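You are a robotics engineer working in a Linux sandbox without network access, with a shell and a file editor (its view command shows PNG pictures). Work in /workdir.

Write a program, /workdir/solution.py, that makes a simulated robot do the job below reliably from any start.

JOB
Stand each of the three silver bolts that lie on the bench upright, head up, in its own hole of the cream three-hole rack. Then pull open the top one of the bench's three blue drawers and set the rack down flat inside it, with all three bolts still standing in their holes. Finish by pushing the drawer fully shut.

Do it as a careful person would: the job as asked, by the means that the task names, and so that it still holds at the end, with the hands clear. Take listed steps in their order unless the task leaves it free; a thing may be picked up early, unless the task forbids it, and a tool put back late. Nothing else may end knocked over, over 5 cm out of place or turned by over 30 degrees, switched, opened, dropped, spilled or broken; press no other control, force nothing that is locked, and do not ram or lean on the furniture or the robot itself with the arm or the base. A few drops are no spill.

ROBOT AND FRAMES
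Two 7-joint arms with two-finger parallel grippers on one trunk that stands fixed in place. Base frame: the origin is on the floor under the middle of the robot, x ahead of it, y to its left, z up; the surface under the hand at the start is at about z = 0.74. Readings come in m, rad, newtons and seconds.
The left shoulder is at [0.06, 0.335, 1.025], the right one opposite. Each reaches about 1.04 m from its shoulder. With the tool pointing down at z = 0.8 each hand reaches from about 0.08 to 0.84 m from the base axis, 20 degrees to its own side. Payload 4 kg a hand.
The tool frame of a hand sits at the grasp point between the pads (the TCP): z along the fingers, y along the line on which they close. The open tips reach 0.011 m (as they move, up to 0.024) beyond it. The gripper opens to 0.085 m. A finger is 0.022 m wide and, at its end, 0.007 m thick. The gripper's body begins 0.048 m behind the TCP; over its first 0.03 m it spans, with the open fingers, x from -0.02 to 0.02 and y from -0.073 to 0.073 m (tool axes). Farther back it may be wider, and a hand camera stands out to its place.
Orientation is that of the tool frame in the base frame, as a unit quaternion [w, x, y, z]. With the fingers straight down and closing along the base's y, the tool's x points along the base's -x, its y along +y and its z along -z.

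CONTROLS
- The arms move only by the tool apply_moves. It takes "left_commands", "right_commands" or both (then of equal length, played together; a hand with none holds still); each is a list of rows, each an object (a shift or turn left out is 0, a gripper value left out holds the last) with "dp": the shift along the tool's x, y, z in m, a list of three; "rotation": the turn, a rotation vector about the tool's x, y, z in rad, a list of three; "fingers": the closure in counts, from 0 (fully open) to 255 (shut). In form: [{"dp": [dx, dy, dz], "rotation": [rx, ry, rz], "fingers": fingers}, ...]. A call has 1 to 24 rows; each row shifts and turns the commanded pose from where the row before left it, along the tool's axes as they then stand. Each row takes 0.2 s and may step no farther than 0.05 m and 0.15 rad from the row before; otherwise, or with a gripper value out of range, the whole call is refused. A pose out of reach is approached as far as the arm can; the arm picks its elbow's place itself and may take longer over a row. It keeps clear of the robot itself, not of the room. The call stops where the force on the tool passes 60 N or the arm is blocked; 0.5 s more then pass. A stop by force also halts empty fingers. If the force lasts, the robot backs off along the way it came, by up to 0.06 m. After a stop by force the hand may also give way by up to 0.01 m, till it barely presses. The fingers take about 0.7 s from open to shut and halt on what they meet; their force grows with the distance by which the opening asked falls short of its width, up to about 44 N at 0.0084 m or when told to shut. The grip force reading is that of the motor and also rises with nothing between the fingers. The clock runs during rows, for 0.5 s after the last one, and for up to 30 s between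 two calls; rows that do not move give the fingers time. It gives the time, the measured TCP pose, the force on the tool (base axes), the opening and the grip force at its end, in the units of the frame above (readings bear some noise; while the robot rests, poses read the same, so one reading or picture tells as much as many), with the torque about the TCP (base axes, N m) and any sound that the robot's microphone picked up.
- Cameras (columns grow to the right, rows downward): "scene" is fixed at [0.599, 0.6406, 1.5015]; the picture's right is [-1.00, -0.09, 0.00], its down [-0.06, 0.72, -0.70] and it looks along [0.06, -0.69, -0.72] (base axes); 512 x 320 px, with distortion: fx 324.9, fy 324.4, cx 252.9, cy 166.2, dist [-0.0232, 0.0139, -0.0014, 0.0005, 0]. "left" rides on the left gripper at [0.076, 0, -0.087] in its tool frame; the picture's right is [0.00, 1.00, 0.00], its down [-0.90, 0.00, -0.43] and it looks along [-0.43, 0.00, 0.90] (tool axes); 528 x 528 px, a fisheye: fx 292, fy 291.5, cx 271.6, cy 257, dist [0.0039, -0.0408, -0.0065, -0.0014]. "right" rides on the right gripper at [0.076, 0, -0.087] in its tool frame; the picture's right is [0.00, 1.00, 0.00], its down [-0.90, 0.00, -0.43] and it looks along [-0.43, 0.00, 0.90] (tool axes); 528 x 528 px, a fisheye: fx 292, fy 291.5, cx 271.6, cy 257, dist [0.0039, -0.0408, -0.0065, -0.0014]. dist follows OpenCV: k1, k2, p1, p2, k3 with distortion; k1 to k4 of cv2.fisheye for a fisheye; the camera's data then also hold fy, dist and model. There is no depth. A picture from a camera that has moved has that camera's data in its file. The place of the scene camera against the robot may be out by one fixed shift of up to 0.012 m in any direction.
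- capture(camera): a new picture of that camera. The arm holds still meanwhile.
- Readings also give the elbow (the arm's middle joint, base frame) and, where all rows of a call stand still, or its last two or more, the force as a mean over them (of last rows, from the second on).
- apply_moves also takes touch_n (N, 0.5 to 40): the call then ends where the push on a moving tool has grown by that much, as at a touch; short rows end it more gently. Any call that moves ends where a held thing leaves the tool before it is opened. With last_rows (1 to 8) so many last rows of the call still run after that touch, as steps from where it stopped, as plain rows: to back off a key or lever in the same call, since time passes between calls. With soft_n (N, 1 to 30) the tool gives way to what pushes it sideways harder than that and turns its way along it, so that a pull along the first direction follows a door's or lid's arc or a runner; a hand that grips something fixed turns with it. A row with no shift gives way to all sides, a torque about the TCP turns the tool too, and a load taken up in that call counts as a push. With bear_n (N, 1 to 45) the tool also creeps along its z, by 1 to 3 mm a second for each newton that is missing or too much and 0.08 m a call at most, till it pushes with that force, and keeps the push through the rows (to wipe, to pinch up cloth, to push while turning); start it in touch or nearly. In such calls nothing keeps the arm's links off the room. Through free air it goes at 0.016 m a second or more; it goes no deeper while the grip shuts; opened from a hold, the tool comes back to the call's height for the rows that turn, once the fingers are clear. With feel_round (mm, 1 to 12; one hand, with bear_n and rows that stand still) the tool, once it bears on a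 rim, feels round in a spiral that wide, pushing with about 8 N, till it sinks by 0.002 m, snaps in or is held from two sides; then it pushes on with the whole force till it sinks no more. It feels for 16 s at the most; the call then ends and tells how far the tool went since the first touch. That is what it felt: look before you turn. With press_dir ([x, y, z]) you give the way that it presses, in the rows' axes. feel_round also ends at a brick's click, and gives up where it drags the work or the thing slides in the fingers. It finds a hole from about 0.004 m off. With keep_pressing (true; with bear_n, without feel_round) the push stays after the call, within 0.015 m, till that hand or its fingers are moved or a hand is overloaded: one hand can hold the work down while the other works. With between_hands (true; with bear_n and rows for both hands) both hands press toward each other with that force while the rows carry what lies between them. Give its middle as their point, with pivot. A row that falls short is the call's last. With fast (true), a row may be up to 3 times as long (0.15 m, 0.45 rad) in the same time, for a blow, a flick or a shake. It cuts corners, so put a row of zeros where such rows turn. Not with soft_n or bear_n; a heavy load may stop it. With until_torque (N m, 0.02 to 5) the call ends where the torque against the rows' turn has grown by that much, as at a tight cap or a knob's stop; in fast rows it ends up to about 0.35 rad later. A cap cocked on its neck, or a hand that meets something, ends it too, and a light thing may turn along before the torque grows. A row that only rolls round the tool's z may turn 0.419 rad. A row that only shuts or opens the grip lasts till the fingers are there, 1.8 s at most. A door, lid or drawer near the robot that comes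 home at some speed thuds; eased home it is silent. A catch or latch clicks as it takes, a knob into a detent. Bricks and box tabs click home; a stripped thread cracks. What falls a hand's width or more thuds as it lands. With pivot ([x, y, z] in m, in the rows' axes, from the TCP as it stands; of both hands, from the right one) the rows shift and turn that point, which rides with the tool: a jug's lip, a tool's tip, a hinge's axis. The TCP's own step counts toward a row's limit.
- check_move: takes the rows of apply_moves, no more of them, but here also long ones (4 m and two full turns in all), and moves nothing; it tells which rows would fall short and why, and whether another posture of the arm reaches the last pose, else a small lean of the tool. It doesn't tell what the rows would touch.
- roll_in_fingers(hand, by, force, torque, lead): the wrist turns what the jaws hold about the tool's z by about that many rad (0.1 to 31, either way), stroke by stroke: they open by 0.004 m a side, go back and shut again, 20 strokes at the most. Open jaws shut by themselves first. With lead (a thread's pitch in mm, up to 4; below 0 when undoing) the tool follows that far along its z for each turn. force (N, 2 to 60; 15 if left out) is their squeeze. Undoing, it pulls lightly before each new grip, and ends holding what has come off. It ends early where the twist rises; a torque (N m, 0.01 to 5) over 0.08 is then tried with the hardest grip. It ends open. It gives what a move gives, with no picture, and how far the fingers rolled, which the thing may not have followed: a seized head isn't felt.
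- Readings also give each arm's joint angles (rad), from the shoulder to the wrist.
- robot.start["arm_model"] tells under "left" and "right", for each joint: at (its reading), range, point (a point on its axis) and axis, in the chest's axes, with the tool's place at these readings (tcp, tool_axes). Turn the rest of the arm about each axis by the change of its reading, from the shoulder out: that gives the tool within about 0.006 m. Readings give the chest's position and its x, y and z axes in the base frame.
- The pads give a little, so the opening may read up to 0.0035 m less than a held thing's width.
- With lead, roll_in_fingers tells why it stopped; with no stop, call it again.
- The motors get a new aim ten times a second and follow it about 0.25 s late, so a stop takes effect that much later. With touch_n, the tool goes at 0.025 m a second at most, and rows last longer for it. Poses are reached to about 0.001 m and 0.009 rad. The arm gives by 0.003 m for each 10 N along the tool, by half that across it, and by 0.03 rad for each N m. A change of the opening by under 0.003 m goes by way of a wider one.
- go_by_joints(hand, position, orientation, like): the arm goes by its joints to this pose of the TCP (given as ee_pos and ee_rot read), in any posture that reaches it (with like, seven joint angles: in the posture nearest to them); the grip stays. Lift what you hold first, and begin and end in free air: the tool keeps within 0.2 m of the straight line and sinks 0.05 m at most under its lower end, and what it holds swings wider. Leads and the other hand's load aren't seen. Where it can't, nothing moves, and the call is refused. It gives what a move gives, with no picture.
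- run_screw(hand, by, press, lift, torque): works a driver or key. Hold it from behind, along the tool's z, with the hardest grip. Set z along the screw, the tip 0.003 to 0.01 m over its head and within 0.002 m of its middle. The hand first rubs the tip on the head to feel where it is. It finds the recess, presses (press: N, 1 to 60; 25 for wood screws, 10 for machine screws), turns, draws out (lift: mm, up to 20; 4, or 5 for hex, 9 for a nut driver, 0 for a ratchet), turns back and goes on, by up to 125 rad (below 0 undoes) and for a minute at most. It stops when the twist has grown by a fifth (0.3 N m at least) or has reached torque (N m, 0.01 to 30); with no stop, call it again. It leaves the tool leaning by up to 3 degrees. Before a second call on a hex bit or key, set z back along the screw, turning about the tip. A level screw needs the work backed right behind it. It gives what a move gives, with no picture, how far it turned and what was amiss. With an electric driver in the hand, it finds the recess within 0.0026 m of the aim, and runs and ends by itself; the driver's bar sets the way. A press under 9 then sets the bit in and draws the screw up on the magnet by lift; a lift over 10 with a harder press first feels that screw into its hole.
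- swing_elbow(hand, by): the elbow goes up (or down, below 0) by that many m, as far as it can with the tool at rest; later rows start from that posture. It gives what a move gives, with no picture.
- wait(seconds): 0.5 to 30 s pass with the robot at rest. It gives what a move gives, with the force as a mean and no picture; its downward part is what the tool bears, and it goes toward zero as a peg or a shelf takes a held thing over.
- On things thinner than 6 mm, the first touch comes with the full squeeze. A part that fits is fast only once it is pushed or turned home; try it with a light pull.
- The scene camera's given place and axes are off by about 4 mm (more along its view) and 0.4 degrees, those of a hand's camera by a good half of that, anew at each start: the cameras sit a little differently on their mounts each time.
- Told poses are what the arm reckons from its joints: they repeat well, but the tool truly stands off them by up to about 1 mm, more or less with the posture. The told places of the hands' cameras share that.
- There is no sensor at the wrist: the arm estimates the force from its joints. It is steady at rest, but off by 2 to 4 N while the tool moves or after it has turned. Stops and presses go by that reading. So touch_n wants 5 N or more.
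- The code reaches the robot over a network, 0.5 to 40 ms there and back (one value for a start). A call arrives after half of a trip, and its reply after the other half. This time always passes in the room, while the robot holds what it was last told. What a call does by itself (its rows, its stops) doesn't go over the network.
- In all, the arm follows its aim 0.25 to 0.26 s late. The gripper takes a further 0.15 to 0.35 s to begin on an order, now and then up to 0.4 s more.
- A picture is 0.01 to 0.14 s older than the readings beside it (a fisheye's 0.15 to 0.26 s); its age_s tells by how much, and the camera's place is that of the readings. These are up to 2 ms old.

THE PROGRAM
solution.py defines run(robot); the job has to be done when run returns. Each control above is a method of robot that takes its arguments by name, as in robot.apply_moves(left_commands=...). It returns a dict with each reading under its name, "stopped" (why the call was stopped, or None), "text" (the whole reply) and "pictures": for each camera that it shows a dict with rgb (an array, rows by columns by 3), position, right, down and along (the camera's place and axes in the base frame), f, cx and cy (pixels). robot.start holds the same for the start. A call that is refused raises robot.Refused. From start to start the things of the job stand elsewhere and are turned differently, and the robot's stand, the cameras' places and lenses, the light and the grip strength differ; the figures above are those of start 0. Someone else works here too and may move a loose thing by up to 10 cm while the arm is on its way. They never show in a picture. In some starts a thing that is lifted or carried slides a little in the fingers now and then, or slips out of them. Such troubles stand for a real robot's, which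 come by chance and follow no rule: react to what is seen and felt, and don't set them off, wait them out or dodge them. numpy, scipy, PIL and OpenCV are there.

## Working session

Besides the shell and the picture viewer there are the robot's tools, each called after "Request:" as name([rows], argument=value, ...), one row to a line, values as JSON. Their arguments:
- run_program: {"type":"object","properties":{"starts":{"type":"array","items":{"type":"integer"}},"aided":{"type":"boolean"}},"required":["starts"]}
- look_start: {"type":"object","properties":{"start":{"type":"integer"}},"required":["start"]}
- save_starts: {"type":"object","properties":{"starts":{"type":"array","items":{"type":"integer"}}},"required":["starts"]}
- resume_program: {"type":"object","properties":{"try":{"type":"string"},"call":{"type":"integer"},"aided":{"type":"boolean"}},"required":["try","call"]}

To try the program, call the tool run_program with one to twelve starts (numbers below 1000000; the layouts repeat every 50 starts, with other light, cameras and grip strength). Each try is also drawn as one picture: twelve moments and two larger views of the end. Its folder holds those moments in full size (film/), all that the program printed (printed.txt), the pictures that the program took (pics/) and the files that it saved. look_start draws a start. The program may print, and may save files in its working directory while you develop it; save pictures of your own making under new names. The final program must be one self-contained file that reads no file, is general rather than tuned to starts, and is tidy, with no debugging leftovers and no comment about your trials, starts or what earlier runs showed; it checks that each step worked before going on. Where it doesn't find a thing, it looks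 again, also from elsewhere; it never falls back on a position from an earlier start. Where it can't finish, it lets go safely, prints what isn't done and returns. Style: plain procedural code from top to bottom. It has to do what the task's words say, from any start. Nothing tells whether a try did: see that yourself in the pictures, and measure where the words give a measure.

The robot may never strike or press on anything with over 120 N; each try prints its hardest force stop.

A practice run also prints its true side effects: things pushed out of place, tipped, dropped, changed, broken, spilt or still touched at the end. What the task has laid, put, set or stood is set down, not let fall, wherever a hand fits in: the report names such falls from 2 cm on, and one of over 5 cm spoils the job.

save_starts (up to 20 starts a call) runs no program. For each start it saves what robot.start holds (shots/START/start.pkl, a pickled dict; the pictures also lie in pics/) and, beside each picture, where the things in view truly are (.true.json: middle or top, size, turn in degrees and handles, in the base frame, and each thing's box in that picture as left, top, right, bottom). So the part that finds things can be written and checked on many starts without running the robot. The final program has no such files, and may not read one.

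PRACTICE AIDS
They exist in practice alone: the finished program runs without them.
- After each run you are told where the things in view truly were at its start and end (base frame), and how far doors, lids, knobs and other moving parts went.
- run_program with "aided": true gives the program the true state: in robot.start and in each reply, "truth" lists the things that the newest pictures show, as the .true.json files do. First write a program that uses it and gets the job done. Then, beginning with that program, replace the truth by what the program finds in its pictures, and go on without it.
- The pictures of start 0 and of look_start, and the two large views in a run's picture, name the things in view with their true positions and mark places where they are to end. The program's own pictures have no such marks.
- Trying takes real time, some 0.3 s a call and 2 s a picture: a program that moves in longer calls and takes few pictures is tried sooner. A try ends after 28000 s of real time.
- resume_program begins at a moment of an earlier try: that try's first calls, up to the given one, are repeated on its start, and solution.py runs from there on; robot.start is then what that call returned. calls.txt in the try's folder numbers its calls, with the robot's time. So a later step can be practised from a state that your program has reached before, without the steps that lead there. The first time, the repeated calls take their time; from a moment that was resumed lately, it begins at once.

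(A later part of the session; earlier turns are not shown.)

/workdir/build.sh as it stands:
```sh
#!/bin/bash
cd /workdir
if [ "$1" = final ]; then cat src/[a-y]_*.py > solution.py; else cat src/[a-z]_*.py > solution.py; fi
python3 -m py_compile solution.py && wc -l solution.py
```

```bash
cd /workdir && cat src/h_task.py
```

```text
# ---------------------------------------------------------------- looking around

def bench_point(w, x, y):
    return to_base(w.bench, (x, y, BENCH_Z))


def search_views(w):
    """Views of the surroundings from one place after another."""
    for heading, hand in itertools.product((0.0, -0.7, 0.7, -1.3, 1.3), HANDS):
        if abs(heading) < 1 or (heading > 0) == (hand == "left"):
            target = shoulder(w, hand) * (1, 1, 0) + turn(UP * heading) @ (0.8, 0, BENCH_Z)
            yield [look_at(w, hand, target, 0.55, 0.75), picture(w, "scene")]


def find_workplace(w):
    """Find the rack and, below it, the top drawer's handle, which fixes the bench's frame."""
    for hand in HANDS:
        calibrate(w, make_view(w, hand, w.now["pictures"][hand]))
    first = [make_view(w, camera, shot) for camera, shot in w.now["pictures"].items()]
    for views in itertools.chain([first], search_views(w)):
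        if w.rack is None:
            w.rack = find_rack(views, (0.6, 0, BENCH_Z), 1.0)
        if w.rack is not None:
            w.bench = spot_drawer(views, w.rack)
        if w.bench is not None:
            w.bench = look_at_handle(w)
        if w.bench is not None:
            return
    raise RuntimeError("the rack was not found" if w.rack is None else "the drawer was not found")


def look_at_handle(w):
    """The place of the top handle, from in front of it, or None."""
    handle = to_base(w.bench, (-w.pulled, 0, HANDLE_Z))
    hand = hands_by_distance(w, handle)[0]
    for distance, slope in ((0.3, 0.8), (0.38, 0.7)):
        view = look_at(w, hand, handle, distance, slope, w.bench[3])
        place = fit_drawer(view, np.r_[handle[:2], 0, w.bench[3]])
        if place is not None:
            return place
    return None


def empty_holes(w):
    return [hole for hole in range(3) if not w.filled[hole]]


def ground_under(w, point):
    """The height of what a thing would rest on at a point: the bench or, in front of it, the open drawer."""
    return DRAWER_FLOOR if depth(w, point[:3]) < BENCH_EDGE and w.pulled > 0.1 else BENCH_Z


def see_rack(w, view, half=0.25):
    """Update the rack's place from a view; tells whether it shows the rack standing flat."""
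    for level in sorted((BENCH_Z, DRAWER_FLOOR), key=lambda level: abs(level - w.rack[2]))[:1 + (w.pulled > 0.1)]:
        guess = np.r_[w.rack[:2], level, w.rack[3]]
        fit = fit_rack(view, guess, empty_holes(w))
        place = fit[0] if fit and fit[1] > 0.8 else find_rack([view], guess, half, empty_holes(w))
        if place is not None and ground_under(w, place) == level:
            w.rack = np.r_[place[:3], w.rack[3] + wrap(place[3] - w.rack[3], np.pi)]
            return True
    return False


def inspect_rack(w):
    """Look at the rack from above, to learn where it is and which holes have a bolt. Returns the view."""
    hand = min(HANDS, key=lambda hand: stretch(w, hand, w.rack) + 0.25 * (hand in w.parked))
    seen, unsure = None, {0, 1, 2}
    for distance in (0.25, 0.3, 0.45, 0.25):
        view = look_at(w, hand, w.rack, distance)
        if see_rack(w, view, 0.4):
            seen = view
            for hole, filled in enumerate(standing_bolts(view, w.rack)):
                if filled is not None:
                    w.filled[hole] = filled
                    unsure.discard(hole)
        else:
            see_rack(w, picture(w, "scene"), 0.6)
        if not unsure:
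            break
        hand = hands_by_distance(w, w.rack)[0]
    if seen is None:
        raise RuntimeError("the rack is no longer to be seen standing flat")
    return seen


def survey_bolts(w, view, least):
    """Find the bolts that lie about: in the given view, where they last lay, then all along the bench."""
    stations = [bolt[:3] for bolt in w.bolts] + sorted(
        (bench_point(w, 0.16, y) for y in span(0.75, 0.25)),
        key=lambda point: np.linalg.norm(point[:2]) + np.linalg.norm(point - w.rack[:3]))
    w.bolts = []
    while True:
        for bolt in find_bolts(w, view, view.eye, 0.33, least):
            if all(np.linalg.norm(bolt[:2] - other[:2]) > 0.012 for other in w.bolts + w.not_bolts):
                w.bolts.append(next((sure for sure in w.sure_bolts if np.linalg.norm(bolt[:2] - sure[:2]) < 0.012), bolt))
        stations = [point for point in stations
                    if min(stretch(w, hand, point) for hand in HANDS) < 1.06
                    and all(np.linalg.norm(point - bolt[:3]) > 0.012 for bolt in w.bolts)]
        if len(w.bolts) >= len(empty_holes(w)) or not stations:
            return
        point = stations.pop(0)
        view = look_at(w, hands_by_distance(w, point)[0], point, 0.3)


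# ---------------------------------------------------------------- picking up and setting down

def grip_pose(point, heading, pitch, lowest, width):
    """The pose whose axis passes through a point while the fingers, shut to a width, come down to a height."""
    pose = np.r_[point, heading, pitch, 0]
    height = lowest + tip_reach(width) * np.cos(pitch) + 0.011 * abs(np.sin(pitch))
    return backed(pose, (height - point[2]) / np.cos(pitch))


def placed(place, shape):
    """Balls given in a thing's frame, in the base frame."""
    return np.c_[to_base(place, shape[:, :3]), shape[:, 3]]


def load_balls(place, shape, grip):
    """Balls given in a thing's frame, as they ride in the frame of the tool that grips it."""
    return np.c_[(to_base(place, shape[:, :3]) - grip[:3]) @ axes_of(grip), shape[:, 3]]


def carried_to(grip, place, new_place):
    """The pose of a hand that gripped a thing at one place when the thing stands at another."""
    return np.r_[to_base(new_place, to_local(place, grip[:3])), grip[3] + new_place[3] - place[3], grip[4:]]


def take(w, hand, grip, width):
    """Come down on a thing and grip it. If that fails, let go and rise again."""
    opening, above = w.now[hand + "_opening"], hand_pose(w, hand)
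    if move_exactly(w, hand, shifted(grip, UP * max(above[2] - grip[2] - 0.03, 0.025))):
        for _ in range(2):
            if not is_at(w, hand, grip, 0.002):
                move(w, hand, [grip], touch_n=7)
        if is_at(w, hand, grip, 0.003):
            set_fingers(w, hand, 0)
            if holds(w, hand, width):
                return True
    set_fingers(w, hand, opening)
    move(w, hand, [shifted(hand_pose(w, hand), UP * (above[2] - hand_pose(w, hand)[2]))])
    return False


def set_down(w, hand, pose, opening, rise):
    """Lower what the hand holds until it rests, near a pose below the hand; then let go and rise."""
    move(w, hand, [shifted(pose, UP * min(0.02, hand_pose(w, hand)[2] - pose[2]))], 0.025)
    for force in (7, 10, 14):
        if hand_pose(w, hand)[2] > pose[2] + 0.001:
            move(w, hand, [shifted(pose, -0.004 * UP)], 0.004, touch_n=force)
    set_fingers(w, hand, opening)
    move(w, hand, [shifted(hand_pose(w, hand), UP * rise)], 0.03)


def plan_transfer(w, place, shape, grips, targets, rise):
    """Choose among grips (hand, pose, opening) and the places that targets(hand, pose) offers.

    Returns the hand, its grip, the opening, the new place and the hand's whole way, or None.
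    """
    boxes = obstacles(w, place)
    for hand, grip, opening in grips:
        if fresh_start(w, hand, [shifted(grip, UP * rise), grip]) is None:
            continue
        fingers, load, trials = hand_balls(opening), load_balls(place, shape, grip), 0
        for target in targets(hand, grip):
            drop = carried_to(grip, place, target)
            lifted, over, away = shifted(grip, UP * 0.03), shifted(drop, UP * 0.03), shifted(drop, UP * rise)
            if (not in_reach(w, hand, drop, away) or clearance(boxes, fingers, [drop]) < 0.0005
                    or clearance(boxes, fingers[fingers[:, 2] < -0.04], [drop, away]) < 0.012):
                continue
            for way in routes(w, hand, lifted, over, np.vstack([fingers, load]), boxes):
                poses = [shifted(grip, UP * rise), grip, *way, drop, away]
                if fresh_start(w, hand, poses) is not None:
                    return hand, grip, opening, target, poses
            trials += 1
            if trials == 4:
                break
    return None


def carry(w, hand, place, shape, target, opening, rise):
    """Carry a thing just gripped to a new place, level all the way.

    Returns where it was left: at the target, back at its place, or under the spot where it slipped out.
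    """
    grip, width = hand_pose(w, hand), w.now[hand + "_opening"]
    balls = np.vstack([hand_balls(opening), load_balls(place, shape, grip)])
    lifted = move(w, hand, [shifted(grip, UP * 0.03)], 0.015)
    for goal in (target, place) if lifted else (place,):
        drop = carried_to(grip, place, goal)
        if lifted and holds(w, hand, width):
            way = best_route(w, hand, [shifted(drop, UP * 0.03), drop], balls, obstacles(w, place), 0.02)
            if not (way and move(w, hand, way, 0.03)) and holds(w, hand, width):
                continue
        if holds(w, hand, width):
            set_down(w, hand, drop, opening, rise)
            return goal
        now = hand_pose(w, hand)
        set_fingers(w, hand, opening)
        move(w, hand, [shifted(now, UP * 0.05)])
        return np.r_[now[:2], ground_under(w, now), place[3] + now[3] - grip[3], place[4:]]
    raise RuntimeError("the arm got stuck while carrying")


def things_on_bench(w, without):
    boxes = obstacles(w, without)
    return boxes[boxes[:, 2] > BENCH_Z]


def free_places(w, place, shape, yaws, margin):
    """Places on the front strip of the bench where a thing would lie clear of all else."""
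    boxes = things_on_bench(w, place)
    middle = to_local(w.bench, place[:3])[1]
    for x, y, yaw in itertools.product(np.arange(0.09, 0.25, 0.025), middle + span(0.5, 0.05), yaws):
        spot = np.r_[to_base(w.bench, (x, y, place[2])), yaw]
        balls = placed(spot, shape)
        if (abs(y) < 0.5 and depth(w, balls[:, :3]).min() > BENCH_EDGE + 0.015
                and gap_to(boxes, balls) > margin):
            yield spot


# ---------------------------------------------------------------- the rack

def rack_shape():
    plate = grid(span(0.12, 0.02), span(0.04, 0.02), 0.005).reshape(-1, 3)
    return np.vstack([np.c_[plate, np.full(len(plate), 0.005)], [(x, 0, 0.045, 0.022) for x in HOLES_X]])


def rack_grips(w, steepest, hole=1):
    """Grips on one of the rack's bosses, the most upright first."""
    boxes, boss = np.vstack([obstacles(w, w.rack), *rack_blocks(w)]), to_base(w.rack, (HOLES_X[hole], 0, 0.025))
    for pitch in np.arange(0.0, steepest, 0.13):
        for off, hand in itertools.product((0, 0.35, -0.35, 0.7, -0.7, 1.1, -1.1), hands_by_distance(w, boss)):
            grip = grip_pose(boss, outward(w, hand, boss) + off, pitch, w.rack[2] + 0.011, BOSS_WIDTH)
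            above = shifted(grip, UP * RACK_RISE)
            if (in_reach(w, hand, grip, above)
                    and clearance(boxes, hand_balls(RACK_OPENING), path_through([above, grip], 0.02)) > 0.002):
                yield hand, grip, RACK_OPENING


def grip_rack(w, hand, poses):
    """Grip the rack at the second of the poses, unless a last look on the way shows that it has been moved."""
    planned, (above, grip) = w.rack, poses[:2]
    look = shifted(above, turn(UP * grip[3]) @ (-0.1 * np.sin(grip[4]) ** 2, 0, 0))
    if not (approach(w, hand, [look, *poses], RACK_OPENING) or travel(w, hand, poses)):
        return False
    return (see_rack(w, picture(w, hand)) and np.linalg.norm(w.rack[:3] - planned[:3]) < 0.012
            and abs(w.rack[3] - planned[3]) < 0.1 and move(w, hand, [carried_to(above, planned, w.rack)])
            and take(w, hand, carried_to(grip, planned, w.rack), BOSS_WIDTH))


def lift_rack(w, targets):
    """Try to carry the rack to one of the places that targets(hand, grip) offers. Tells whether there is a way."""
    grips = (choice for choice in rack_grips(w, 0.95) if leverage(w, *choice[:2]) < w.lift_reach)
    plan = plan_transfer(w, w.rack, rack_shape(), grips, targets, RACK_RISE)
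    if plan is None:
        return False
    hand, grip, opening, target, poses = plan
    if grip_rack(w, hand, poses):
        place = carry(w, hand, w.rack, rack_shape(), target, opening, RACK_RISE)
        if place is w.rack:
            w.lift_reach = max(leverage(w, hand, grip) - 0.02, EASY_REACH)
        w.rack, w.rack_slipped = place, place is not target and place is not w.rack
    return True


def slides(w, spots, hole):
    """Ways to slide the rack by a boss to one of the spots, as (hand, spot, poses)."""
    boxes, shape = things_on_bench(w, w.rack), rack_shape()
    grips = list(itertools.islice(rack_grips(w, 1.35, hole), 20))
    room = min(gap_to(boxes, placed(w.rack, shape)) - 0.002, 0.01)
    for spot in spots:
        places = np.linspace(w.rack, spot, 15)
        if all(gap_to(boxes, placed(place, shape)) > room for place in places):
            for hand, grip, opening in grips:
                way = [carried_to(grip, w.rack, place) for place in places]
                poses = [shifted(grip, UP * RACK_RISE), *way, shifted(way[-1], UP * RACK_RISE)]
                if clearance(boxes, hand_balls(opening), way) > 0.002 and fresh_start(w, hand, poses) is not None:
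                    yield hand, spot, poses


def slide_rack(w, spots):
    """Try to slide the rack to one of some spots, by whichever boss is in reach. Tells whether there is a way."""
    choice = next((slide for hole in (1, 0, 2) for slide in slides(w, spots, hole)), None)
    if choice is None:
        return False
    hand, spot, poses = choice
    if grip_rack(w, hand, poses):
        grip = hand_pose(w, hand)
        move(w, hand, [carried_to(grip, w.rack, place) for place in np.linspace(w.rack, spot, 15)[1:]], 0.012)
        set_fingers(w, hand, RACK_OPENING)
        move(w, hand, [shifted(hand_pose(w, hand), UP * RACK_RISE)], 0.03)
        w.rack = spot
    return True


def shift_rack(w, workers):
    """Move the rack to a new place that is handy for a hand and clear of the bolts. Tells whether there is a way."""
    def strain(spot):
        return min(abs(max(stretch(w, worker, top) for top in hole_tops(spot)) - 0.78) for worker in workers)

    def cost(spot):
        crowding = sum(max(0.16 - np.linalg.norm(hole_tops(spot) - bolt[:3], axis=1).min(), 0) for bolt in w.bolts)
        return (5 * strain(spot) ** 2 + 0.4 * crowding
                + 0.2 * np.linalg.norm(spot[:2] - w.rack[:2]) + 0.03 * abs(spot[3] - w.rack[3]))

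    w.awkward_places.append(w.rack)
    spots = [spot for spot in free_places(w, w.rack, rack_shape(), w.rack[3] + span(1.6, 0.4), 0.04)
             if strain(spot) < max(strain(w.rack) - 0.03, 0.08)
             and all(np.linalg.norm((spot - old) * (1, 1, 0, 0.07)) > 0.04 for old in w.awkward_places)]
    spots.sort(key=cost)
    return slide_rack(w, spots[:300]) or lift_rack(w, lambda hand, grip: spots[:40])


# ---------------------------------------------------------------- the bolts
< truncated lines 319-359 >
...t a hole, to hold the tip just over it, to sink the bolt in, and to leave."""
    top, back = hole_tops(w.rack)[hole], turn(UP * heading) @ (-1, 0, 0)
    touch = tip_at(top, heading, held[2], held)
    lowest = touch[2] - tip_reach(SHANK_WIDTH) * abs(np.cos(held[2])) - 0.011 * np.sin(held[2])
    sunk = shifted(touch, -UP * min(lowest - top[2] - 0.003, BOSS_TOP - PLATE[2] - 0.002))
    return [tip_at(top + 0.1 * back + 0.03 * UP, heading, 0.8, held), shifted(touch, 0.006 * UP), sunk,
            shifted(sunk, 0.02 * back + 0.045 * UP)]


def insertions(w, hand, hole, held):
    """Poses with which a hand has reach and room to stand a held bolt in a hole, those over the bench first."""
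    boxes, balls, straight = obstacles(w), hand_balls(RELEASE_OPENING), outward(w, hand, hole_tops(w.rack)[hole])
    options = [insertion_poses(w, hole, straight + off, held) for off in span(1.4, 0.2)]
    options.sort(key=lambda poses: abs(poses[0][3] - straight) + 30 * max(0.08 - depth(w, poses[0][:3]), 0))
    for poses in options:
        if (in_reach(w, hand, *poses) and leverage(w, hand, poses[1]) < STEADY_REACH
                and clearance(boxes, balls, poses) > 0.001
                and clearance(boxes, balls[balls[:, 2] < -0.04], poses) > 0.004
                and clearance(boxes, held_balls(held, SHANK_WIDTH), path_through(poses[:2], 0.01)) > 0.003):
            yield poses


def next_hole(w, hand):
    """The farthest empty hole, so that no standing bolt comes to be under the hand."""
    return max(empty_holes(w), key=lambda hole: np.linalg.norm(hole_tops(w.rack)[hole] - shoulder(w, hand)))


def grip_bolt(w, hand, bolt, poses, opening, width):
    """Grip a bolt at the second of the poses, if a close look shows it lying as was thought."""
    grip, planned = poses[1], bolt.copy()
    look = viewpoint(w, hand, bolt, 0.19, max(grip[4], 0) - 0.1, grip[3])
    if not (approach(w, hand, [look, *poses], opening) or travel(w, hand, [look])):
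        return False
    seen = find_bolts(w, picture(w, hand), bolt, 0.06, 0.78)
    seen = [other for other in seen if np.linalg.norm(other[:2] - bolt[:2]) < 0.015]
    if not seen:
        w.not_bolts.append(planned)
        return False
    bolt[:] = min(seen, key=lambda other: np.linalg.norm(other[:2] - bolt[:2]))
    grip = carried_to(grip, planned, bolt)
    if abs(wrap(bolt[3] - planned[3])) > 0.2 or clearance(obstacles(w, bolt), hand_balls(opening), [grip]) < 0:
        w.sure_bolts.insert(0, bolt)
        return False
    w.sure_bolts = []
    return travel(w, hand, [shifted(grip, UP * BOLT_RISE), grip, *poses[2:]]) and take(w, hand, grip, width)


def go_to_hole(w, hand, hole, held):
    """Carry a held bolt, low over the bench if the arm allows, to where it faces a hole. Gives the poses there."""
    options = list(insertions(w, hand, hole, held))
    for inland, poses in itertools.product((True, False), options):
        way = best_route(w, hand, poses, held_balls(held, SHANK_WIDTH), obstacles(w), 0.15, inland)
        if way:
            return poses if move(w, hand, way, 0.03) else None
    for poses in options:
        if fresh_start(w, hand, poses) is not None:
            return poses if change_posture(w, hand, poses) else None
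    return None


def sink_bolt(w, hand, over, sunk, away):
    """Lower a held bolt into its hole and let go. Where the tip meets the rim, feel for the hole close by."""
    if not move(w, hand, [shifted(over, UP * 0.02)]):
        return False
    for x, y in ((0, 0), (-1, 0), (1, 0), (-2, 0), (0, 1), (0, -1), (-1, 1), (-1, -1), (-3, 0)):
        shift = turn(UP * over[3]) @ (x, y, 0) * 0.003
        if not (move_exactly(w, hand, shifted(over, shift)) and holds(w, hand, SHANK_WIDTH)):
            break
        move(w, hand, [shifted(sunk, shift)], 0.002, touch_n=6)
        if hand_pose(w, hand)[2] < sunk[2] + 0.006:
            set_fingers(w, hand, RELEASE_OPENING)
            move(w, hand, [shifted(away, shift)], 0.02)
            return True
    move(w, hand, [shifted(hand_pose(w, hand), UP * 0.025)], 0.02)
    return False


def stand_bolt(w, hand, bolt, grip, opening):
    """Pick a bolt up by its shank, turn it upright and stand it in the next hole, or else lay it back."""
    if not grip_bolt(w, hand, bolt, [shifted(grip, UP * BOLT_RISE), grip], opening, SHANK_WIDTH):
        return
    grip = hand_pose(w, hand)
    held, hole = bolt_in_hand(bolt, grip), next_hole(w, hand)
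    w.bolts = [other for other in w.bolts if other is not bolt]
    move(w, hand, [shifted(grip, UP * 0.03)], 0.02)
    for _ in range(4):
        planned = holds(w, hand, SHANK_WIDTH) and go_to_hole(w, hand, hole, held)
        if not planned:
            continue
        if not see_rack(w, picture(w, hand)):
            see_rack(w, picture(w, "scene"), 0.4)
            continue
        _, *poses = insertion_poses(w, hole, planned[1][3], held)
        if np.linalg.norm(poses[0] - planned[1]) < 0.012 and sink_bolt(w, hand, *poses):
            w.filled[hole] = True
            return
    if holds(w, hand, SHANK_WIDTH):
        poses = [shifted(grip, UP * 0.04), grip]
        way = best_route(w, hand, poses, held_balls(held, SHANK_WIDTH), obstacles(w), 0.05)
        if way and move(w, hand, way, 0.03) or holds(w, hand, SHANK_WIDTH) and change_posture(w, hand, poses):
            set_down(w, hand, grip, opening, BOLT_RISE)
    if holds(w, hand, SHANK_WIDTH):
        raise RuntimeError("the arm got stuck with a bolt")
    w.bolts.insert(0, lying(w, hand_pose(w, hand), bolt[3]))


def fetch_bolt(w, bolt):
    """Lay a bolt that cannot be taken by its shank as it lies somewhere better. Tells whether there is a way."""
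    boxes = obstacles(w, bolt)

    def grips():
        for x, skew, pitch, quarter, hand in itertools.product(
                (0, 0.007, -0.01, -0.02), (0, 0.2, -0.2, 0.4, -0.4), np.arange(0, 1.05, 0.17), (0, 2, 1, 3),
                hands_by_distance(w, bolt)):
            width, opening = (2 * BOLT_HALF, 0.078) if quarter % 2 else (SHANK_WIDTH, 0.024 + 0.03 * abs(skew))
            grip = bolt_grip(bolt, x, bolt[3] + quarter * np.pi / 2 + skew, pitch, width)
            grip = shifted(grip, turn(UP * grip[3]) @ (0.006 * np.sin(pitch), 0, 0))
            if (not (quarter % 2 and (x or abs(skew) > 0.3)) and in_reach(w, hand, grip)
                    and clearance(boxes, hand_balls(opening), [grip]) > 0.001):
                yield hand, grip, opening

    def targets(hand, grip):
        spots = sorted(free_places(w, bolt, bolt_shape(), [w.bench[3]], 0.06),
                       key=lambda spot: abs(stretch(w, hand, spot) - 0.58) + 0.3 * np.linalg.norm(spot[:2] - bolt[:2]))
        for spot, off in itertools.product(spots[:20], (0, 0.5, -0.5, 1.0, -1.0)):
            spot = lying(w, spot, bolt[3] + outward(w, hand, spot) + off - grip[3])
            if any(next(shank_grips(w, either, spot, boxes), None) for either in HANDS):
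                yield spot

    plan = plan_transfer(w, bolt, bolt_shape(), grips(), targets, BOLT_RISE)
    if plan is None:
        return False
    hand, grip, opening, target, poses = plan
    if grip_bolt(w, hand, bolt, poses, opening, 2 * BOLT_HALF if opening > 2 * BOLT_HALF else SHANK_WIDTH):
        bolt[:] = carry(w, hand, bolt, bolt_shape(), target, opening, BOLT_RISE)
    return True


def work_on_a_bolt(w):
    """Do the next thing that brings a bolt nearer to its hole."""
    pairs = sorted(itertools.product(HANDS, w.bolts), key=lambda pair: stretch(w, *pair) + stretch(w, pair[0], w.rack))
    able = set()
    for hand, bolt in pairs:
        for grip, opening in shank_grips(w, hand, bolt, obstacles(w, bolt)):
            if fresh_start(w, hand, [shifted(grip, UP * BOLT_RISE), grip]) is not None:
                able.add(hand)
                options = insertions(w, hand, next_hole(w, hand), bolt_in_hand(bolt, grip))
                if any(fresh_start(w, hand, poses) is not None for poses in options):
                    stand_bolt(w, hand, bolt, grip, opening)
                    return
    nearest_first = sorted(w.bolts, key=lambda bolt: np.linalg.norm(bolt[:2] - w.rack[:2]))
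    if not (able and shift_rack(w, able) or any(fetch_bolt(w, bolt) for bolt in nearest_first) or shift_rack(w, HANDS)):
        w.not_bolts += w.bolts


def fill_rack(w):
    """Stand bolts in the rack until a look at it shows one in each hole."""
    for _ in range(20):
        view = inspect_rack(w)
        if all(w.filled):
            w.bolts = []
            return
        survey_bolts(w, view, 0.85)
        if not w.bolts:
            w.not_bolts = w.not_bolts[1:]
            survey_bolts(w, view, 0.65)
        if not w.bolts:
            raise RuntimeError("a bolt was not found")
        work_on_a_bolt(w)
    raise RuntimeError("the bolts would not go into their holes")


# ---------------------------------------------------------------- the drawer

def slid(w, pulled):
    """The state of things with the drawer, and the rack if it is inside, pulled out by another length."""
    shift = inward(w) * (w.pulled - pulled) * (w.rack[2] < BENCH_Z)
    return SimpleNamespace(**{**vars(w), "pulled": pulled, "rack": shifted(w.rack, shift)})


def handle_grips(w, goal):
    """Hands and poses (before, at the handle, at its goal, after) to slide the drawer to a goal."""
    handle, shift = to_base(w.bench, (-w.pulled, 0, HANDLE_Z)), inward(w) * (w.pulled - goal)
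    here, there, balls = obstacles(w), obstacles(slid(w, goal)), hand_balls(HANDLE_OPENING)
    for pitch, lean, hand, side in itertools.product(
            (0, 0.3, -0.3, 0.55, -0.55), (0.9, 0.75, 1.05, 1.2, 0.6), hands_by_distance(w, handle), (1, -1)):
        grip = backed(np.r_[handle, w.bench[3] + side * np.pi / 2, pitch, -side * lean], 0.006)
        poses = [backed(grip, 0.06), grip, shifted(grip, shift), backed(shifted(grip, shift), 0.045)]
        body = balls[balls[:, 2] < -0.02]
        if (min(clearance(here, balls, poses[:2]), clearance(there, balls, poses[2:])) > 0.003
                and min(clearance(here, body, poses[:2]), clearance(there, body, poses[2:])) > 0.008
                and fresh_start(w, hand, [*poses, shifted(poses[3], UP * 0.06)]) is not None):
            yield hand, poses


def slide_drawer(w, goal):
    """Take the handle and slide the drawer toward a goal, or as far toward it as one grip allows."""
    for stop in (goal, (goal + w.pulled) / 2, (goal + 3 * w.pulled) / 4):
        choice = next(handle_grips(w, stop), None)
        if choice:
            break
    else:
        raise RuntimeError("the drawer's handle is out of reach")
    hand, (before, grip, _, after) = choice
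    if not approach(w, hand, [*choice[1], shifted(after, UP * 0.06)], HANDLE_OPENING):
        return
    move(w, hand, [backed(grip, 0.03)])
    move(w, hand, [grip], touch_n=9)
    if is_at(w, hand, grip) and set_fingers(w, hand, 0) and holds(w, hand, HANDLE_WIDTH):
        start, distance = hand_pose(w, hand), w.pulled - max(stop, min(w.pulled, 0.02))
        if move(w, hand, [shifted(start, inward(w) * distance)], 0.018) and stop == 0:
            move(w, hand, [shifted(hand_pose(w, hand), inward(w) * 0.028)], 0.0015, touch_n=14)
        vars(w).update(vars(slid(w, w.pulled - (hand_pose(w, hand) - start)[:3] @ inward(w))))
    set_fingers(w, hand, HANDLE_OPENING)
    move(w, hand, [backed(hand_pose(w, hand), 0.045)], 0.02)


def open_drawer(w):
    for _ in range(5):
        slide_drawer(w, DRAWER_PULL)
        if w.pulled > DRAWER_PULL - 0.015:
            return
    raise RuntimeError("the drawer would not open")


def shut_drawer(w):
    for _ in range(5):
        slide_drawer(w, 0)
        if w.pulled < 0.01:
            handle = look_at_handle(w)
            if handle is not None and depth(w, handle[:3]) < -0.005:
                w.pulled = -depth(w, handle[:3])
            if w.pulled < 0.002:
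                return
    raise RuntimeError("the drawer would not shut")


def drawer_places(w):
    """Places for the rack in the open part of the drawer, the roomiest first."""
    near, far = FRONT_BACK - w.pulled, BENCH_EDGE
    places = []
    for x, y, yaw in itertools.product((near + far) / 2 + span(0.05, 0.025), span(0.06, 0.03), span(np.pi, np.pi / 12)[1:]):
        corners = to_base(np.r_[x, y, 0, yaw], grid((-PLATE[0], PLATE[0]), (-PLATE[1], PLATE[1]), 0)).reshape(4, 3)
        room = min(corners[:, 0].min() - near, far - corners[:, 0].max(), DRAWER_HALF - np.abs(corners[:, 1]).max())
        if room > 0.028:
            places.append((room - 0.1 * abs(y), np.r_[to_base(w.bench, (x, y, DRAWER_FLOOR)), w.bench[3] + yaw]))
    return [place for _, place in sorted(places, key=lambda entry: -entry[0])]


def stow_rack(w):
    """Set the rack down in the open drawer and see that its bolts still stand."""
    places = drawer_places(w)

    def targets(hand, grip):
        return [place for place in places
                if abs(wrap(grip[3] + place[3] - w.rack[3] - outward(w, hand, place))) < 1.6]

    for _ in range(8):
        liftable = lift_rack(w, targets)
        if not liftable and w.rack[2] == BENCH_Z and not shift_rack(w, HANDS):
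            w.lift_reach += 0.02
        fill_rack(w)
        if w.rack[2] == DRAWER_FLOOR and not (w.rack_slipped and liftable):
            return
    raise RuntimeError("the rack could not be carried to the drawer")


# ---------------------------------------------------------------- the job

def let_go(w):
    """Set down whatever a hand still holds, as gently as can be, and take both hands away."""
    for hand in HANDS:
        if w.now[hand + "_finger_force"] > 5 and w.now[hand + "_opening"] > 0.004:
            now = hand_pose(w, hand)
            move(w, hand, [shifted(now, UP * (DRAWER_FLOOR - now[2]))], touch_n=7)
            set_fingers(w, hand, min(w.now[hand + "_opening"] + 0.02, WIDE_OPEN))
            move(w, hand, [backed(hand_pose(w, hand), 0.06)])
    for hand in HANDS:
        park(w, hand)


def run(robot):
    start = robot.start
    w = SimpleNamespace(
        robot=robot, now=dict(start), chest=np.array(start["chest position"]), parked=set(),
        arm={hand: {key: np.array(value) for key, value in start["arm_model"][hand].items()} for hand in HANDS},
        mount={}, mount_quality=dict.fromkeys(HANDS, 0.5),
        bench=None, pulled=0.0, rack=None, filled=[False] * 3, bolts=[], not_bolts=[], sure_bolts=[], awkward_places=[],
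        lift_reach=LIFT_REACH, rack_slipped=False)
    steps = [("find the rack and the drawer", find_workplace), ("stand the bolts in the rack", fill_rack),
             ("open the top drawer", open_drawer), ("set the rack in the drawer", stow_rack),
             ("shut the drawer", shut_drawer)]
    try:
        while steps:
            steps[0][1](w)
            print("Done:", steps.pop(0)[0])
    except (RuntimeError, robot.Refused) as trouble:
        print(f"Stopped: {trouble}. Not done: {'; '.join(name for name, _ in steps)}.")
    let_go(w)
```

```bash
cd /workdir && sed -n 316,362p src/h_task.py; cat src/a_head.py src/b_hand.py src/g_move.py
```

```text
# ---------------------------------------------------------------- the bolts

def bolt_shape():
    return np.array([(x, 0, 0, 0.0055) for x in (-0.024, -0.012, 0, 0.012)] + [(0.023, 0, 0, 0.0085)])


def bolt_grip(bolt, x, heading, pitch, width=SHANK_WIDTH):
    """The grip on a lying bolt at a point of its axis, with the finger tips just off the ground."""
    point = to_base(bolt, (x, 0, x * bolt[4]))
    return grip_pose(point, heading, pitch, point[2] - 0.0052 - 0.07 * x, width)


def shank_grips(w, hand, bolt, boxes):
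    """Grips under a bolt's head, with the camera on the head's side, that are in reach and have room."""
    for opening, pitch in itertools.product((0.032, 0.02), (-0.19, -0.1, -0.29, -0.39)):
        grip = bolt_grip(bolt, 0.005, bolt[3], pitch)
        if (abs(bolt[4] - 0.07) < 0.02 and in_reach(w, hand, grip, shifted(grip, UP * BOLT_RISE))
                and clearance(boxes, hand_balls(opening), [grip]) > 0.001):
            yield grip, opening


def bolt_in_hand(bolt, grip):
    """A lying bolt as (x, z, pitch) in the gripping hand: its tip, and the pitch that stands it upright."""
    tip = (to_base(bolt, (-BOLT_HALF, 0, -BOLT_HALF * bolt[4])) - grip[:3]) @ axes_of(grip)
    return np.array([tip[0], tip[2], np.pi / 2 + grip[4] - bolt[4]])


def held_balls(held, opening):
    """The hand's balls together with those of the bolt that it holds."""
    lengths, radii = bolt_shape()[:, 0] + BOLT_HALF, bolt_shape()[:, 3]
    bolt = np.c_[held[0] + lengths * np.sin(held[2]), 0 * lengths, held[1] - lengths * np.cos(held[2]), radii]
    return np.vstack([hand_balls(opening), bolt])


def tip_at(point, heading, pitch, held):
    """The pose that brings a held bolt's tip to a point."""
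    pose = np.r_[point, heading, pitch, 0]
    return shifted(pose, -axes_of(pose) @ (held[0], 0, held[1]))


def insertion_poses(w, hole, heading, held):
    """The poses to look at a hole, to hold the tip just over it, to sink the bolt in, and to leave."""
    top, back = hole_tops(w.rack)[hole], turn(UP * heading) @ (-1, 0, 0)
    touch = tip_at(top, heading, held[2], held)
    lowest = touch[2] - tip_reach(SHANK_WIDTH) * abs(np.cos(held[2])) - 0.011 * np.sin(held[2])
"""Stand three bolts in the rack, put the rack in the top drawer and shut the drawer.

A hand's pose is the vector (x, y, z, heading, pitch, lean). With pitch and lean at zero the
fingers point down and the hand's camera faces the heading; pitch swings the fingers toward the
heading and lean swings them sideways. A thing's place is the vector (x, y, z, yaw); that of a
lying bolt has the slope of its axis as a fifth entry.
"""
import itertools
from types import SimpleNamespace

import cv2
import numpy as np
from scipy.optimize import least_squares
from scipy.spatial.transform import Rotation

HANDS = ("left", "right")
UP = np.array([0.0, 0.0, 1.0])

# The arm and the hand.
UPPER_ARM, FOREARM, HAND_LENGTH, WIDE_OPEN = 0.4208, 0.3143, 0.3095, 0.0853
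EASY_REACH, LIFT_REACH, STEADY_REACH = 0.7, 0.77, 0.82

# The bench, measured from the middle of the shut top drawer's handle: x into the bench, y along it.
BENCH_Z, BENCH_EDGE, INLAND, BENCH_STRIP, FREE_AIR = 0.74, 0.03, 0.14, 0.305, 0.94
FRONT_X, FRONT_BACK, FRONT_HALF, FRONT_TOP = 0.038, 0.058, 0.2465, 0.699
HANDLE_Z, HANDLE_HALF, HANDLE_WIDTH = 0.645, 0.08, 0.012
DRAWER_FLOOR, DRAWER_HALF, DRAWER_WALL, DRAWER_PULL = 0.567, 0.222, 0.675, 0.26

# The rack, from the middle of its foot with x along its length, and a bolt, with x toward its head.
PLATE = np.array([0.125, 0.045, 0.008])
HOLES_X, HOLE_RADIUS, BOSS_RADIUS, BOSS_WIDTH, BOSS_TOP = (-0.085, 0.0, 0.085), 0.0075, 0.019, 0.04, 0.04
BOLT_HALF, BOLT_NECK, SHANK_WIDTH, HEAD_WIDTH = 0.0285, 0.0215, 0.010, 0.017

# How far the fingers open to come at or leave a thing, and from how high above it the hand comes down.
RACK_OPENING, HANDLE_OPENING, RELEASE_OPENING = 0.054, 0.032, 0.028
RACK_RISE, BOLT_RISE = 0.075, 0.06

# Straight pieces of the outline of one half of the open gripper, in mm in the tool frame.
GRIPPER_OUTLINE = (
    ((6.0, 42.6, 11.3), (-6.5, 42.6, 11.3)), ((-11.0, 42.8, 7.5), (-11.0, 42.7, -21.4)),
    ((11.0, 43.8, 8.0), (11.0, 47.7, 8.2)), ((14.0, 31.1, -46.7), (14.0, 22.2, -57.1)),
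    ((7.0, 61.2, -30.7), (7.0, 66.7, -32.7)), ((13.5, 71.7, -45.7), (13.5, 69.3, -64.1)),
    ((11.0, 9.5, -48.7), (11.0, 14.5, -48.7)), ((11.0, 1.5, -50.3), (11.0, 7.2, -48.8)))


# ---------------------------------------------------------------- geometry

def unit(v):
    return v / np.linalg.norm(v, axis=-1, keepdims=True)


def wrap(angle, period=2 * np.pi):
    return (angle + period / 2) % period - period / 2


def bearing(v):
    return np.arctan2(v[1], v[0])


def turn(rotvec):
    return cv2.Rodrigues(np.asarray(rotvec, float))[0]


def turn_between(first, second):
    """The rotation vector, in the first frame's axes, that takes it to the second."""
    return Rotation.from_matrix(first.T @ second).as_rotvec()


def to_base(place, points):
    return np.asarray(points, float) @ turn(UP * place[3]).T + place[:3]


def to_local(place, points):
    return (np.asarray(points, float) - place[:3]) @ turn(UP * place[3])


def axes_of(pose):
    return turn(UP * pose[3]) @ turn([0, -pose[4], 0]) @ turn([np.pi + pose[5], 0, 0])


def pose_of(point, axes):
    return np.r_[point, bearing(axes[:, 0]), np.arcsin(np.clip(axes[2, 0], -1, 1)),
                 np.arctan2(-axes[2, 1], -axes[2, 2])]


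def shifted(pose, by):
    return np.r_[pose[:3] + by, pose[3:]]


def backed(pose, distance):
    return shifted(pose, -distance * axes_of(pose)[:, 2])


def grid(xs, ys, z):
    """Points of a level plane, indexed [x, y]."""
    return np.stack(np.broadcast_arrays(np.asarray(xs)[:, None], np.asarray(ys)[None, :], z), -1)


def span(half, step):
    return np.arange(-round(half / step), round(half / step) + 1) * step


def ring(radius, count=16):
    angles = np.arange(count) * 2 * np.pi / count
    return radius * np.c_[np.cos(angles), np.sin(angles), np.zeros(count)]


# ---------------------------------------------------------------- the hand's shape

def tip_reach(opening):
    """How far the finger tips reach beyond the TCP; they swing on an arc."""
    return np.sqrt(0.057 ** 2 - (opening / 2 - 0.0065) ** 2) - 0.033


def hand_balls(opening):
    """Balls (x, y, z, radius) in the tool frame that fill the fingers, the hand and the wrist."""
    half, tip = opening / 2, tip_reach(opening)
    balls = [(0, 0, z, 0.042) for z in (-0.13, -0.165)] + [(0, 0, z, 0.048) for z in (-0.21, -0.26, -0.31)]
    balls += [(0.082, 0, -0.102, 0.022), (0.055, 0, -0.12, 0.012)]
    for side in (-1, 1):
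        for x in (-1, 1):
            balls += [(0.008 * x, side * (half + 0.0035), tip - 0.0035, 0.0035),
                      (0.005 * x, side * (half + 0.007), tip - 0.013, 0.007),
                      (0.005 * x, side * (half + 0.007), tip - 0.028, 0.007),
                      (0.009 * x, side * (half + 0.008), tip - 0.046, 0.008),
                      (0.007 * x, side * (half + 0.026), tip - 0.05, 0.009)]
        balls += [(0, side * (half / 2 + 0.038), -0.05, 0.014), (0, side * 0.057, -0.078, 0.016),
                  (0, side * 0.016, -0.068, 0.021), (-0.04, side * 0.008, -0.1, 0.018),
                  (-0.04, side * 0.008, -0.112, 0.018), (0.058, side * 0.03, -0.156, 0.02)]
    return np.array(balls)


def balls_at(pose, balls):
    """Balls that ride with the tool, in the base frame."""
    return np.c_[balls[:, :3] @ axes_of(pose).T + pose[:3], balls[:, 3]]


# ---------------------------------------------------------------- moving

def hand_pose(w, hand):
    return pose_of(w.now[hand + "_ee_pos"], Rotation.from_quat(np.roll(w.now[hand + "_ee_rot"], -1)).as_matrix())


def is_at(w, hand, pose, tolerance=0.006):
    now = hand_pose(w, hand)
    return (np.linalg.norm(now[:3] - pose[:3]) < tolerance
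            and np.linalg.norm(turn_between(axes_of(now), axes_of(pose))) < 0.05)


def move(w, hand, poses, step=0.045, **guard):
    """Move the hand straight through some poses. Tells whether it arrived without being stopped."""
    path = path_through([hand_pose(w, hand), *poses], step)
    rows = [{"dp": (axes_of(a).T @ (b[:3] - a[:3])).tolist(),
             "rotation": turn_between(axes_of(a), axes_of(b)).tolist()} for a, b in zip(path, path[1:])]
    for first in range(0, len(rows), 24):
        w.now.update(w.robot.apply_moves(**{hand + "_commands": rows[first:first + 24]}, **guard))
        last = path[min(first + 24, len(rows))]
        if not (w.now["stopped"] or is_at(w, hand, last, 0.004)):
            w.now.update(w.robot.wait(seconds=0.8))
        if w.now["stopped"] or not is_at(w, hand, last, 0.008):
            return False
    return True


def move_exactly(w, hand, pose):
    for _ in range(3):
        if not is_at(w, hand, pose, 0.0008) and not move(w, hand, [pose], 0.025):
            return False
    return True


def set_fingers(w, hand, opening):
    """Open or shut the fingers; returns the opening that they come to."""
    if abs(w.now[hand + "_opening"] - opening) > 0.002:
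        counts = int(np.clip(round(255 * (1 - opening / WIDE_OPEN)), 0, 255))
        w.now.update(w.robot.apply_moves(**{hand + "_commands": [{"fingers": counts}]}))
    return w.now[hand + "_opening"]


def holds(w, hand, width):
    return -0.004 < w.now[hand + "_opening"] - width < 0.003


def best_route(w, hand, poses, balls, boxes, needed, inland=False):
    """The way to the first pose that leaves the arm most slack for the others, or None."""
    start, angles = hand_pose(w, hand), w.now[hand + "_joint angles"]
    needed, choice = min(needed, slack_along(w, hand, angles, [start], 0) - 0.03), None
    for way in routes(w, hand, start, poses[0], balls, boxes, inland):
        slack = slack_along(w, hand, angles, [start, *way, *poses[1:]], needed)
        if slack > max(needed, 0):
            needed, choice = slack + 0.1, way
        if needed > 0.35:
            break
    return choice


def change_posture(w, hand, poses):
    """Reach the first pose by way of free air, in a fresh posture that suits the others."""
    angles = fresh_start(w, hand, poses)
    if angles is None:
        return False
    now, top = hand_pose(w, hand), overhead(w, hand, poses[0])
    move(w, hand, [shifted(now, UP * np.clip(FREE_AIR - 0.08 - now[2], 0, 1)), overhead(w, hand, now)])
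    if w.now["stopped"]:
        return False
    easy = rest_pose(w, hand, 0.0)
    for stations in ([(top, angles)], [(easy, next(postures(w, hand, easy))), (top, angles)]):
        try:
            for pose, like in stations:
                w.now.update(w.robot.go_by_joints(
                    hand=hand, position=pose[:3].tolist(), like=like.tolist(),
                    orientation=np.roll(Rotation.from_matrix(axes_of(pose)).as_quat(), 1).tolist()))
        except w.robot.Refused:
            continue
        return not w.now["stopped"] and move(w, hand, [poses[0]])
    return False


def travel(w, hand, poses):
    """Bring an empty hand to the first pose, in a posture from which it can follow the others."""
    way = best_route(w, hand, poses, hand_balls(w.now[hand + "_opening"]), obstacles(w), 0.22)
    return bool(way and move(w, hand, way)) or change_posture(w, hand, poses)


def rest_pose(w, hand, aside):
    heading = aside if hand == "left" else -aside
    return np.r_[shoulder(w, hand) + turn(UP * heading) @ (0.48, 0, -0.02), heading, 0.2, 0]


def park(w, hand):
    if hand not in w.parked and travel(w, hand, [rest_pose(w, hand, 0.95)]):
        w.parked.add(hand)


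def approach(w, hand, poses, opening):
    """Clear the other arm away and bring this hand, opened as given, to the first of the poses."""
    park(w, HANDS[hand == "left"])
    w.parked.discard(hand)
    set_fingers(w, hand, opening)
    return travel(w, hand, poses)


def picture(w, camera):
    """A view from a camera, taken once the arms have come to rest."""
    w.now.update(w.robot.wait(seconds=0.6))
    view = make_view(w, camera, w.robot.capture(camera=camera)["pictures"][camera])
    if camera in HANDS and w.mount_quality[camera] < 0.93 and w.now[camera + "_opening"] > WIDE_OPEN - 0.0005:
        calibrate(w, view)
        view = mounted(view, w.mount[camera])
    return view


def viewpoint(w, hand, target, distance, slope, heading):
    """The pose in which a hand's camera sees a point at a slope from straight above, as reach and room allow."""
    boxes, balls, options = obstacles(w), hand_balls(WIDE_OPEN), []
    for off, more, farther in itertools.product(span(1.2, 0.4), span(0.42, 0.07), (0, 0.04, 0.08, 0.16)):
        pose = backed(np.r_[target[:3], heading + off, slope + more, 0], distance + farther) + (0, 0, 0, 0, 0.1, 0)
        pose = shifted(pose, -axes_of(pose) @ w.mount[hand][:3])
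        easy = eased(w, hand, pose)
        cost = (0.15 + abs(slope)) * abs(off) + abs(more) + 3 * farther + 10 * np.linalg.norm(easy - pose)
        options.append((cost + 100 * (clearance(boxes, balls, [easy]) < 0.025), easy))
    return min(options, key=lambda option: option[0])[1]


def look_at(w, hand, target, distance, slope=0.15, heading=None):
    """A view of a point from a hand's camera, with the fingers opened out of the way."""
    heading = outward(w, hand, target) if heading is None else heading
    approach(w, hand, [viewpoint(w, hand, target, distance, slope, heading)], WIDE_OPEN)
    return picture(w, hand)
```

```bash
cd /workdir && sed -i "s/^INJECT = .*/INJECT = {'bolt': 0, 'rack': 0}/" src/z_debug.py && ./build.sh && grep -n "^INJECT" solution.py
```

```text
1671 solution.py
1642:INJECT = {'bolt': 0, 'rack': 0}
```

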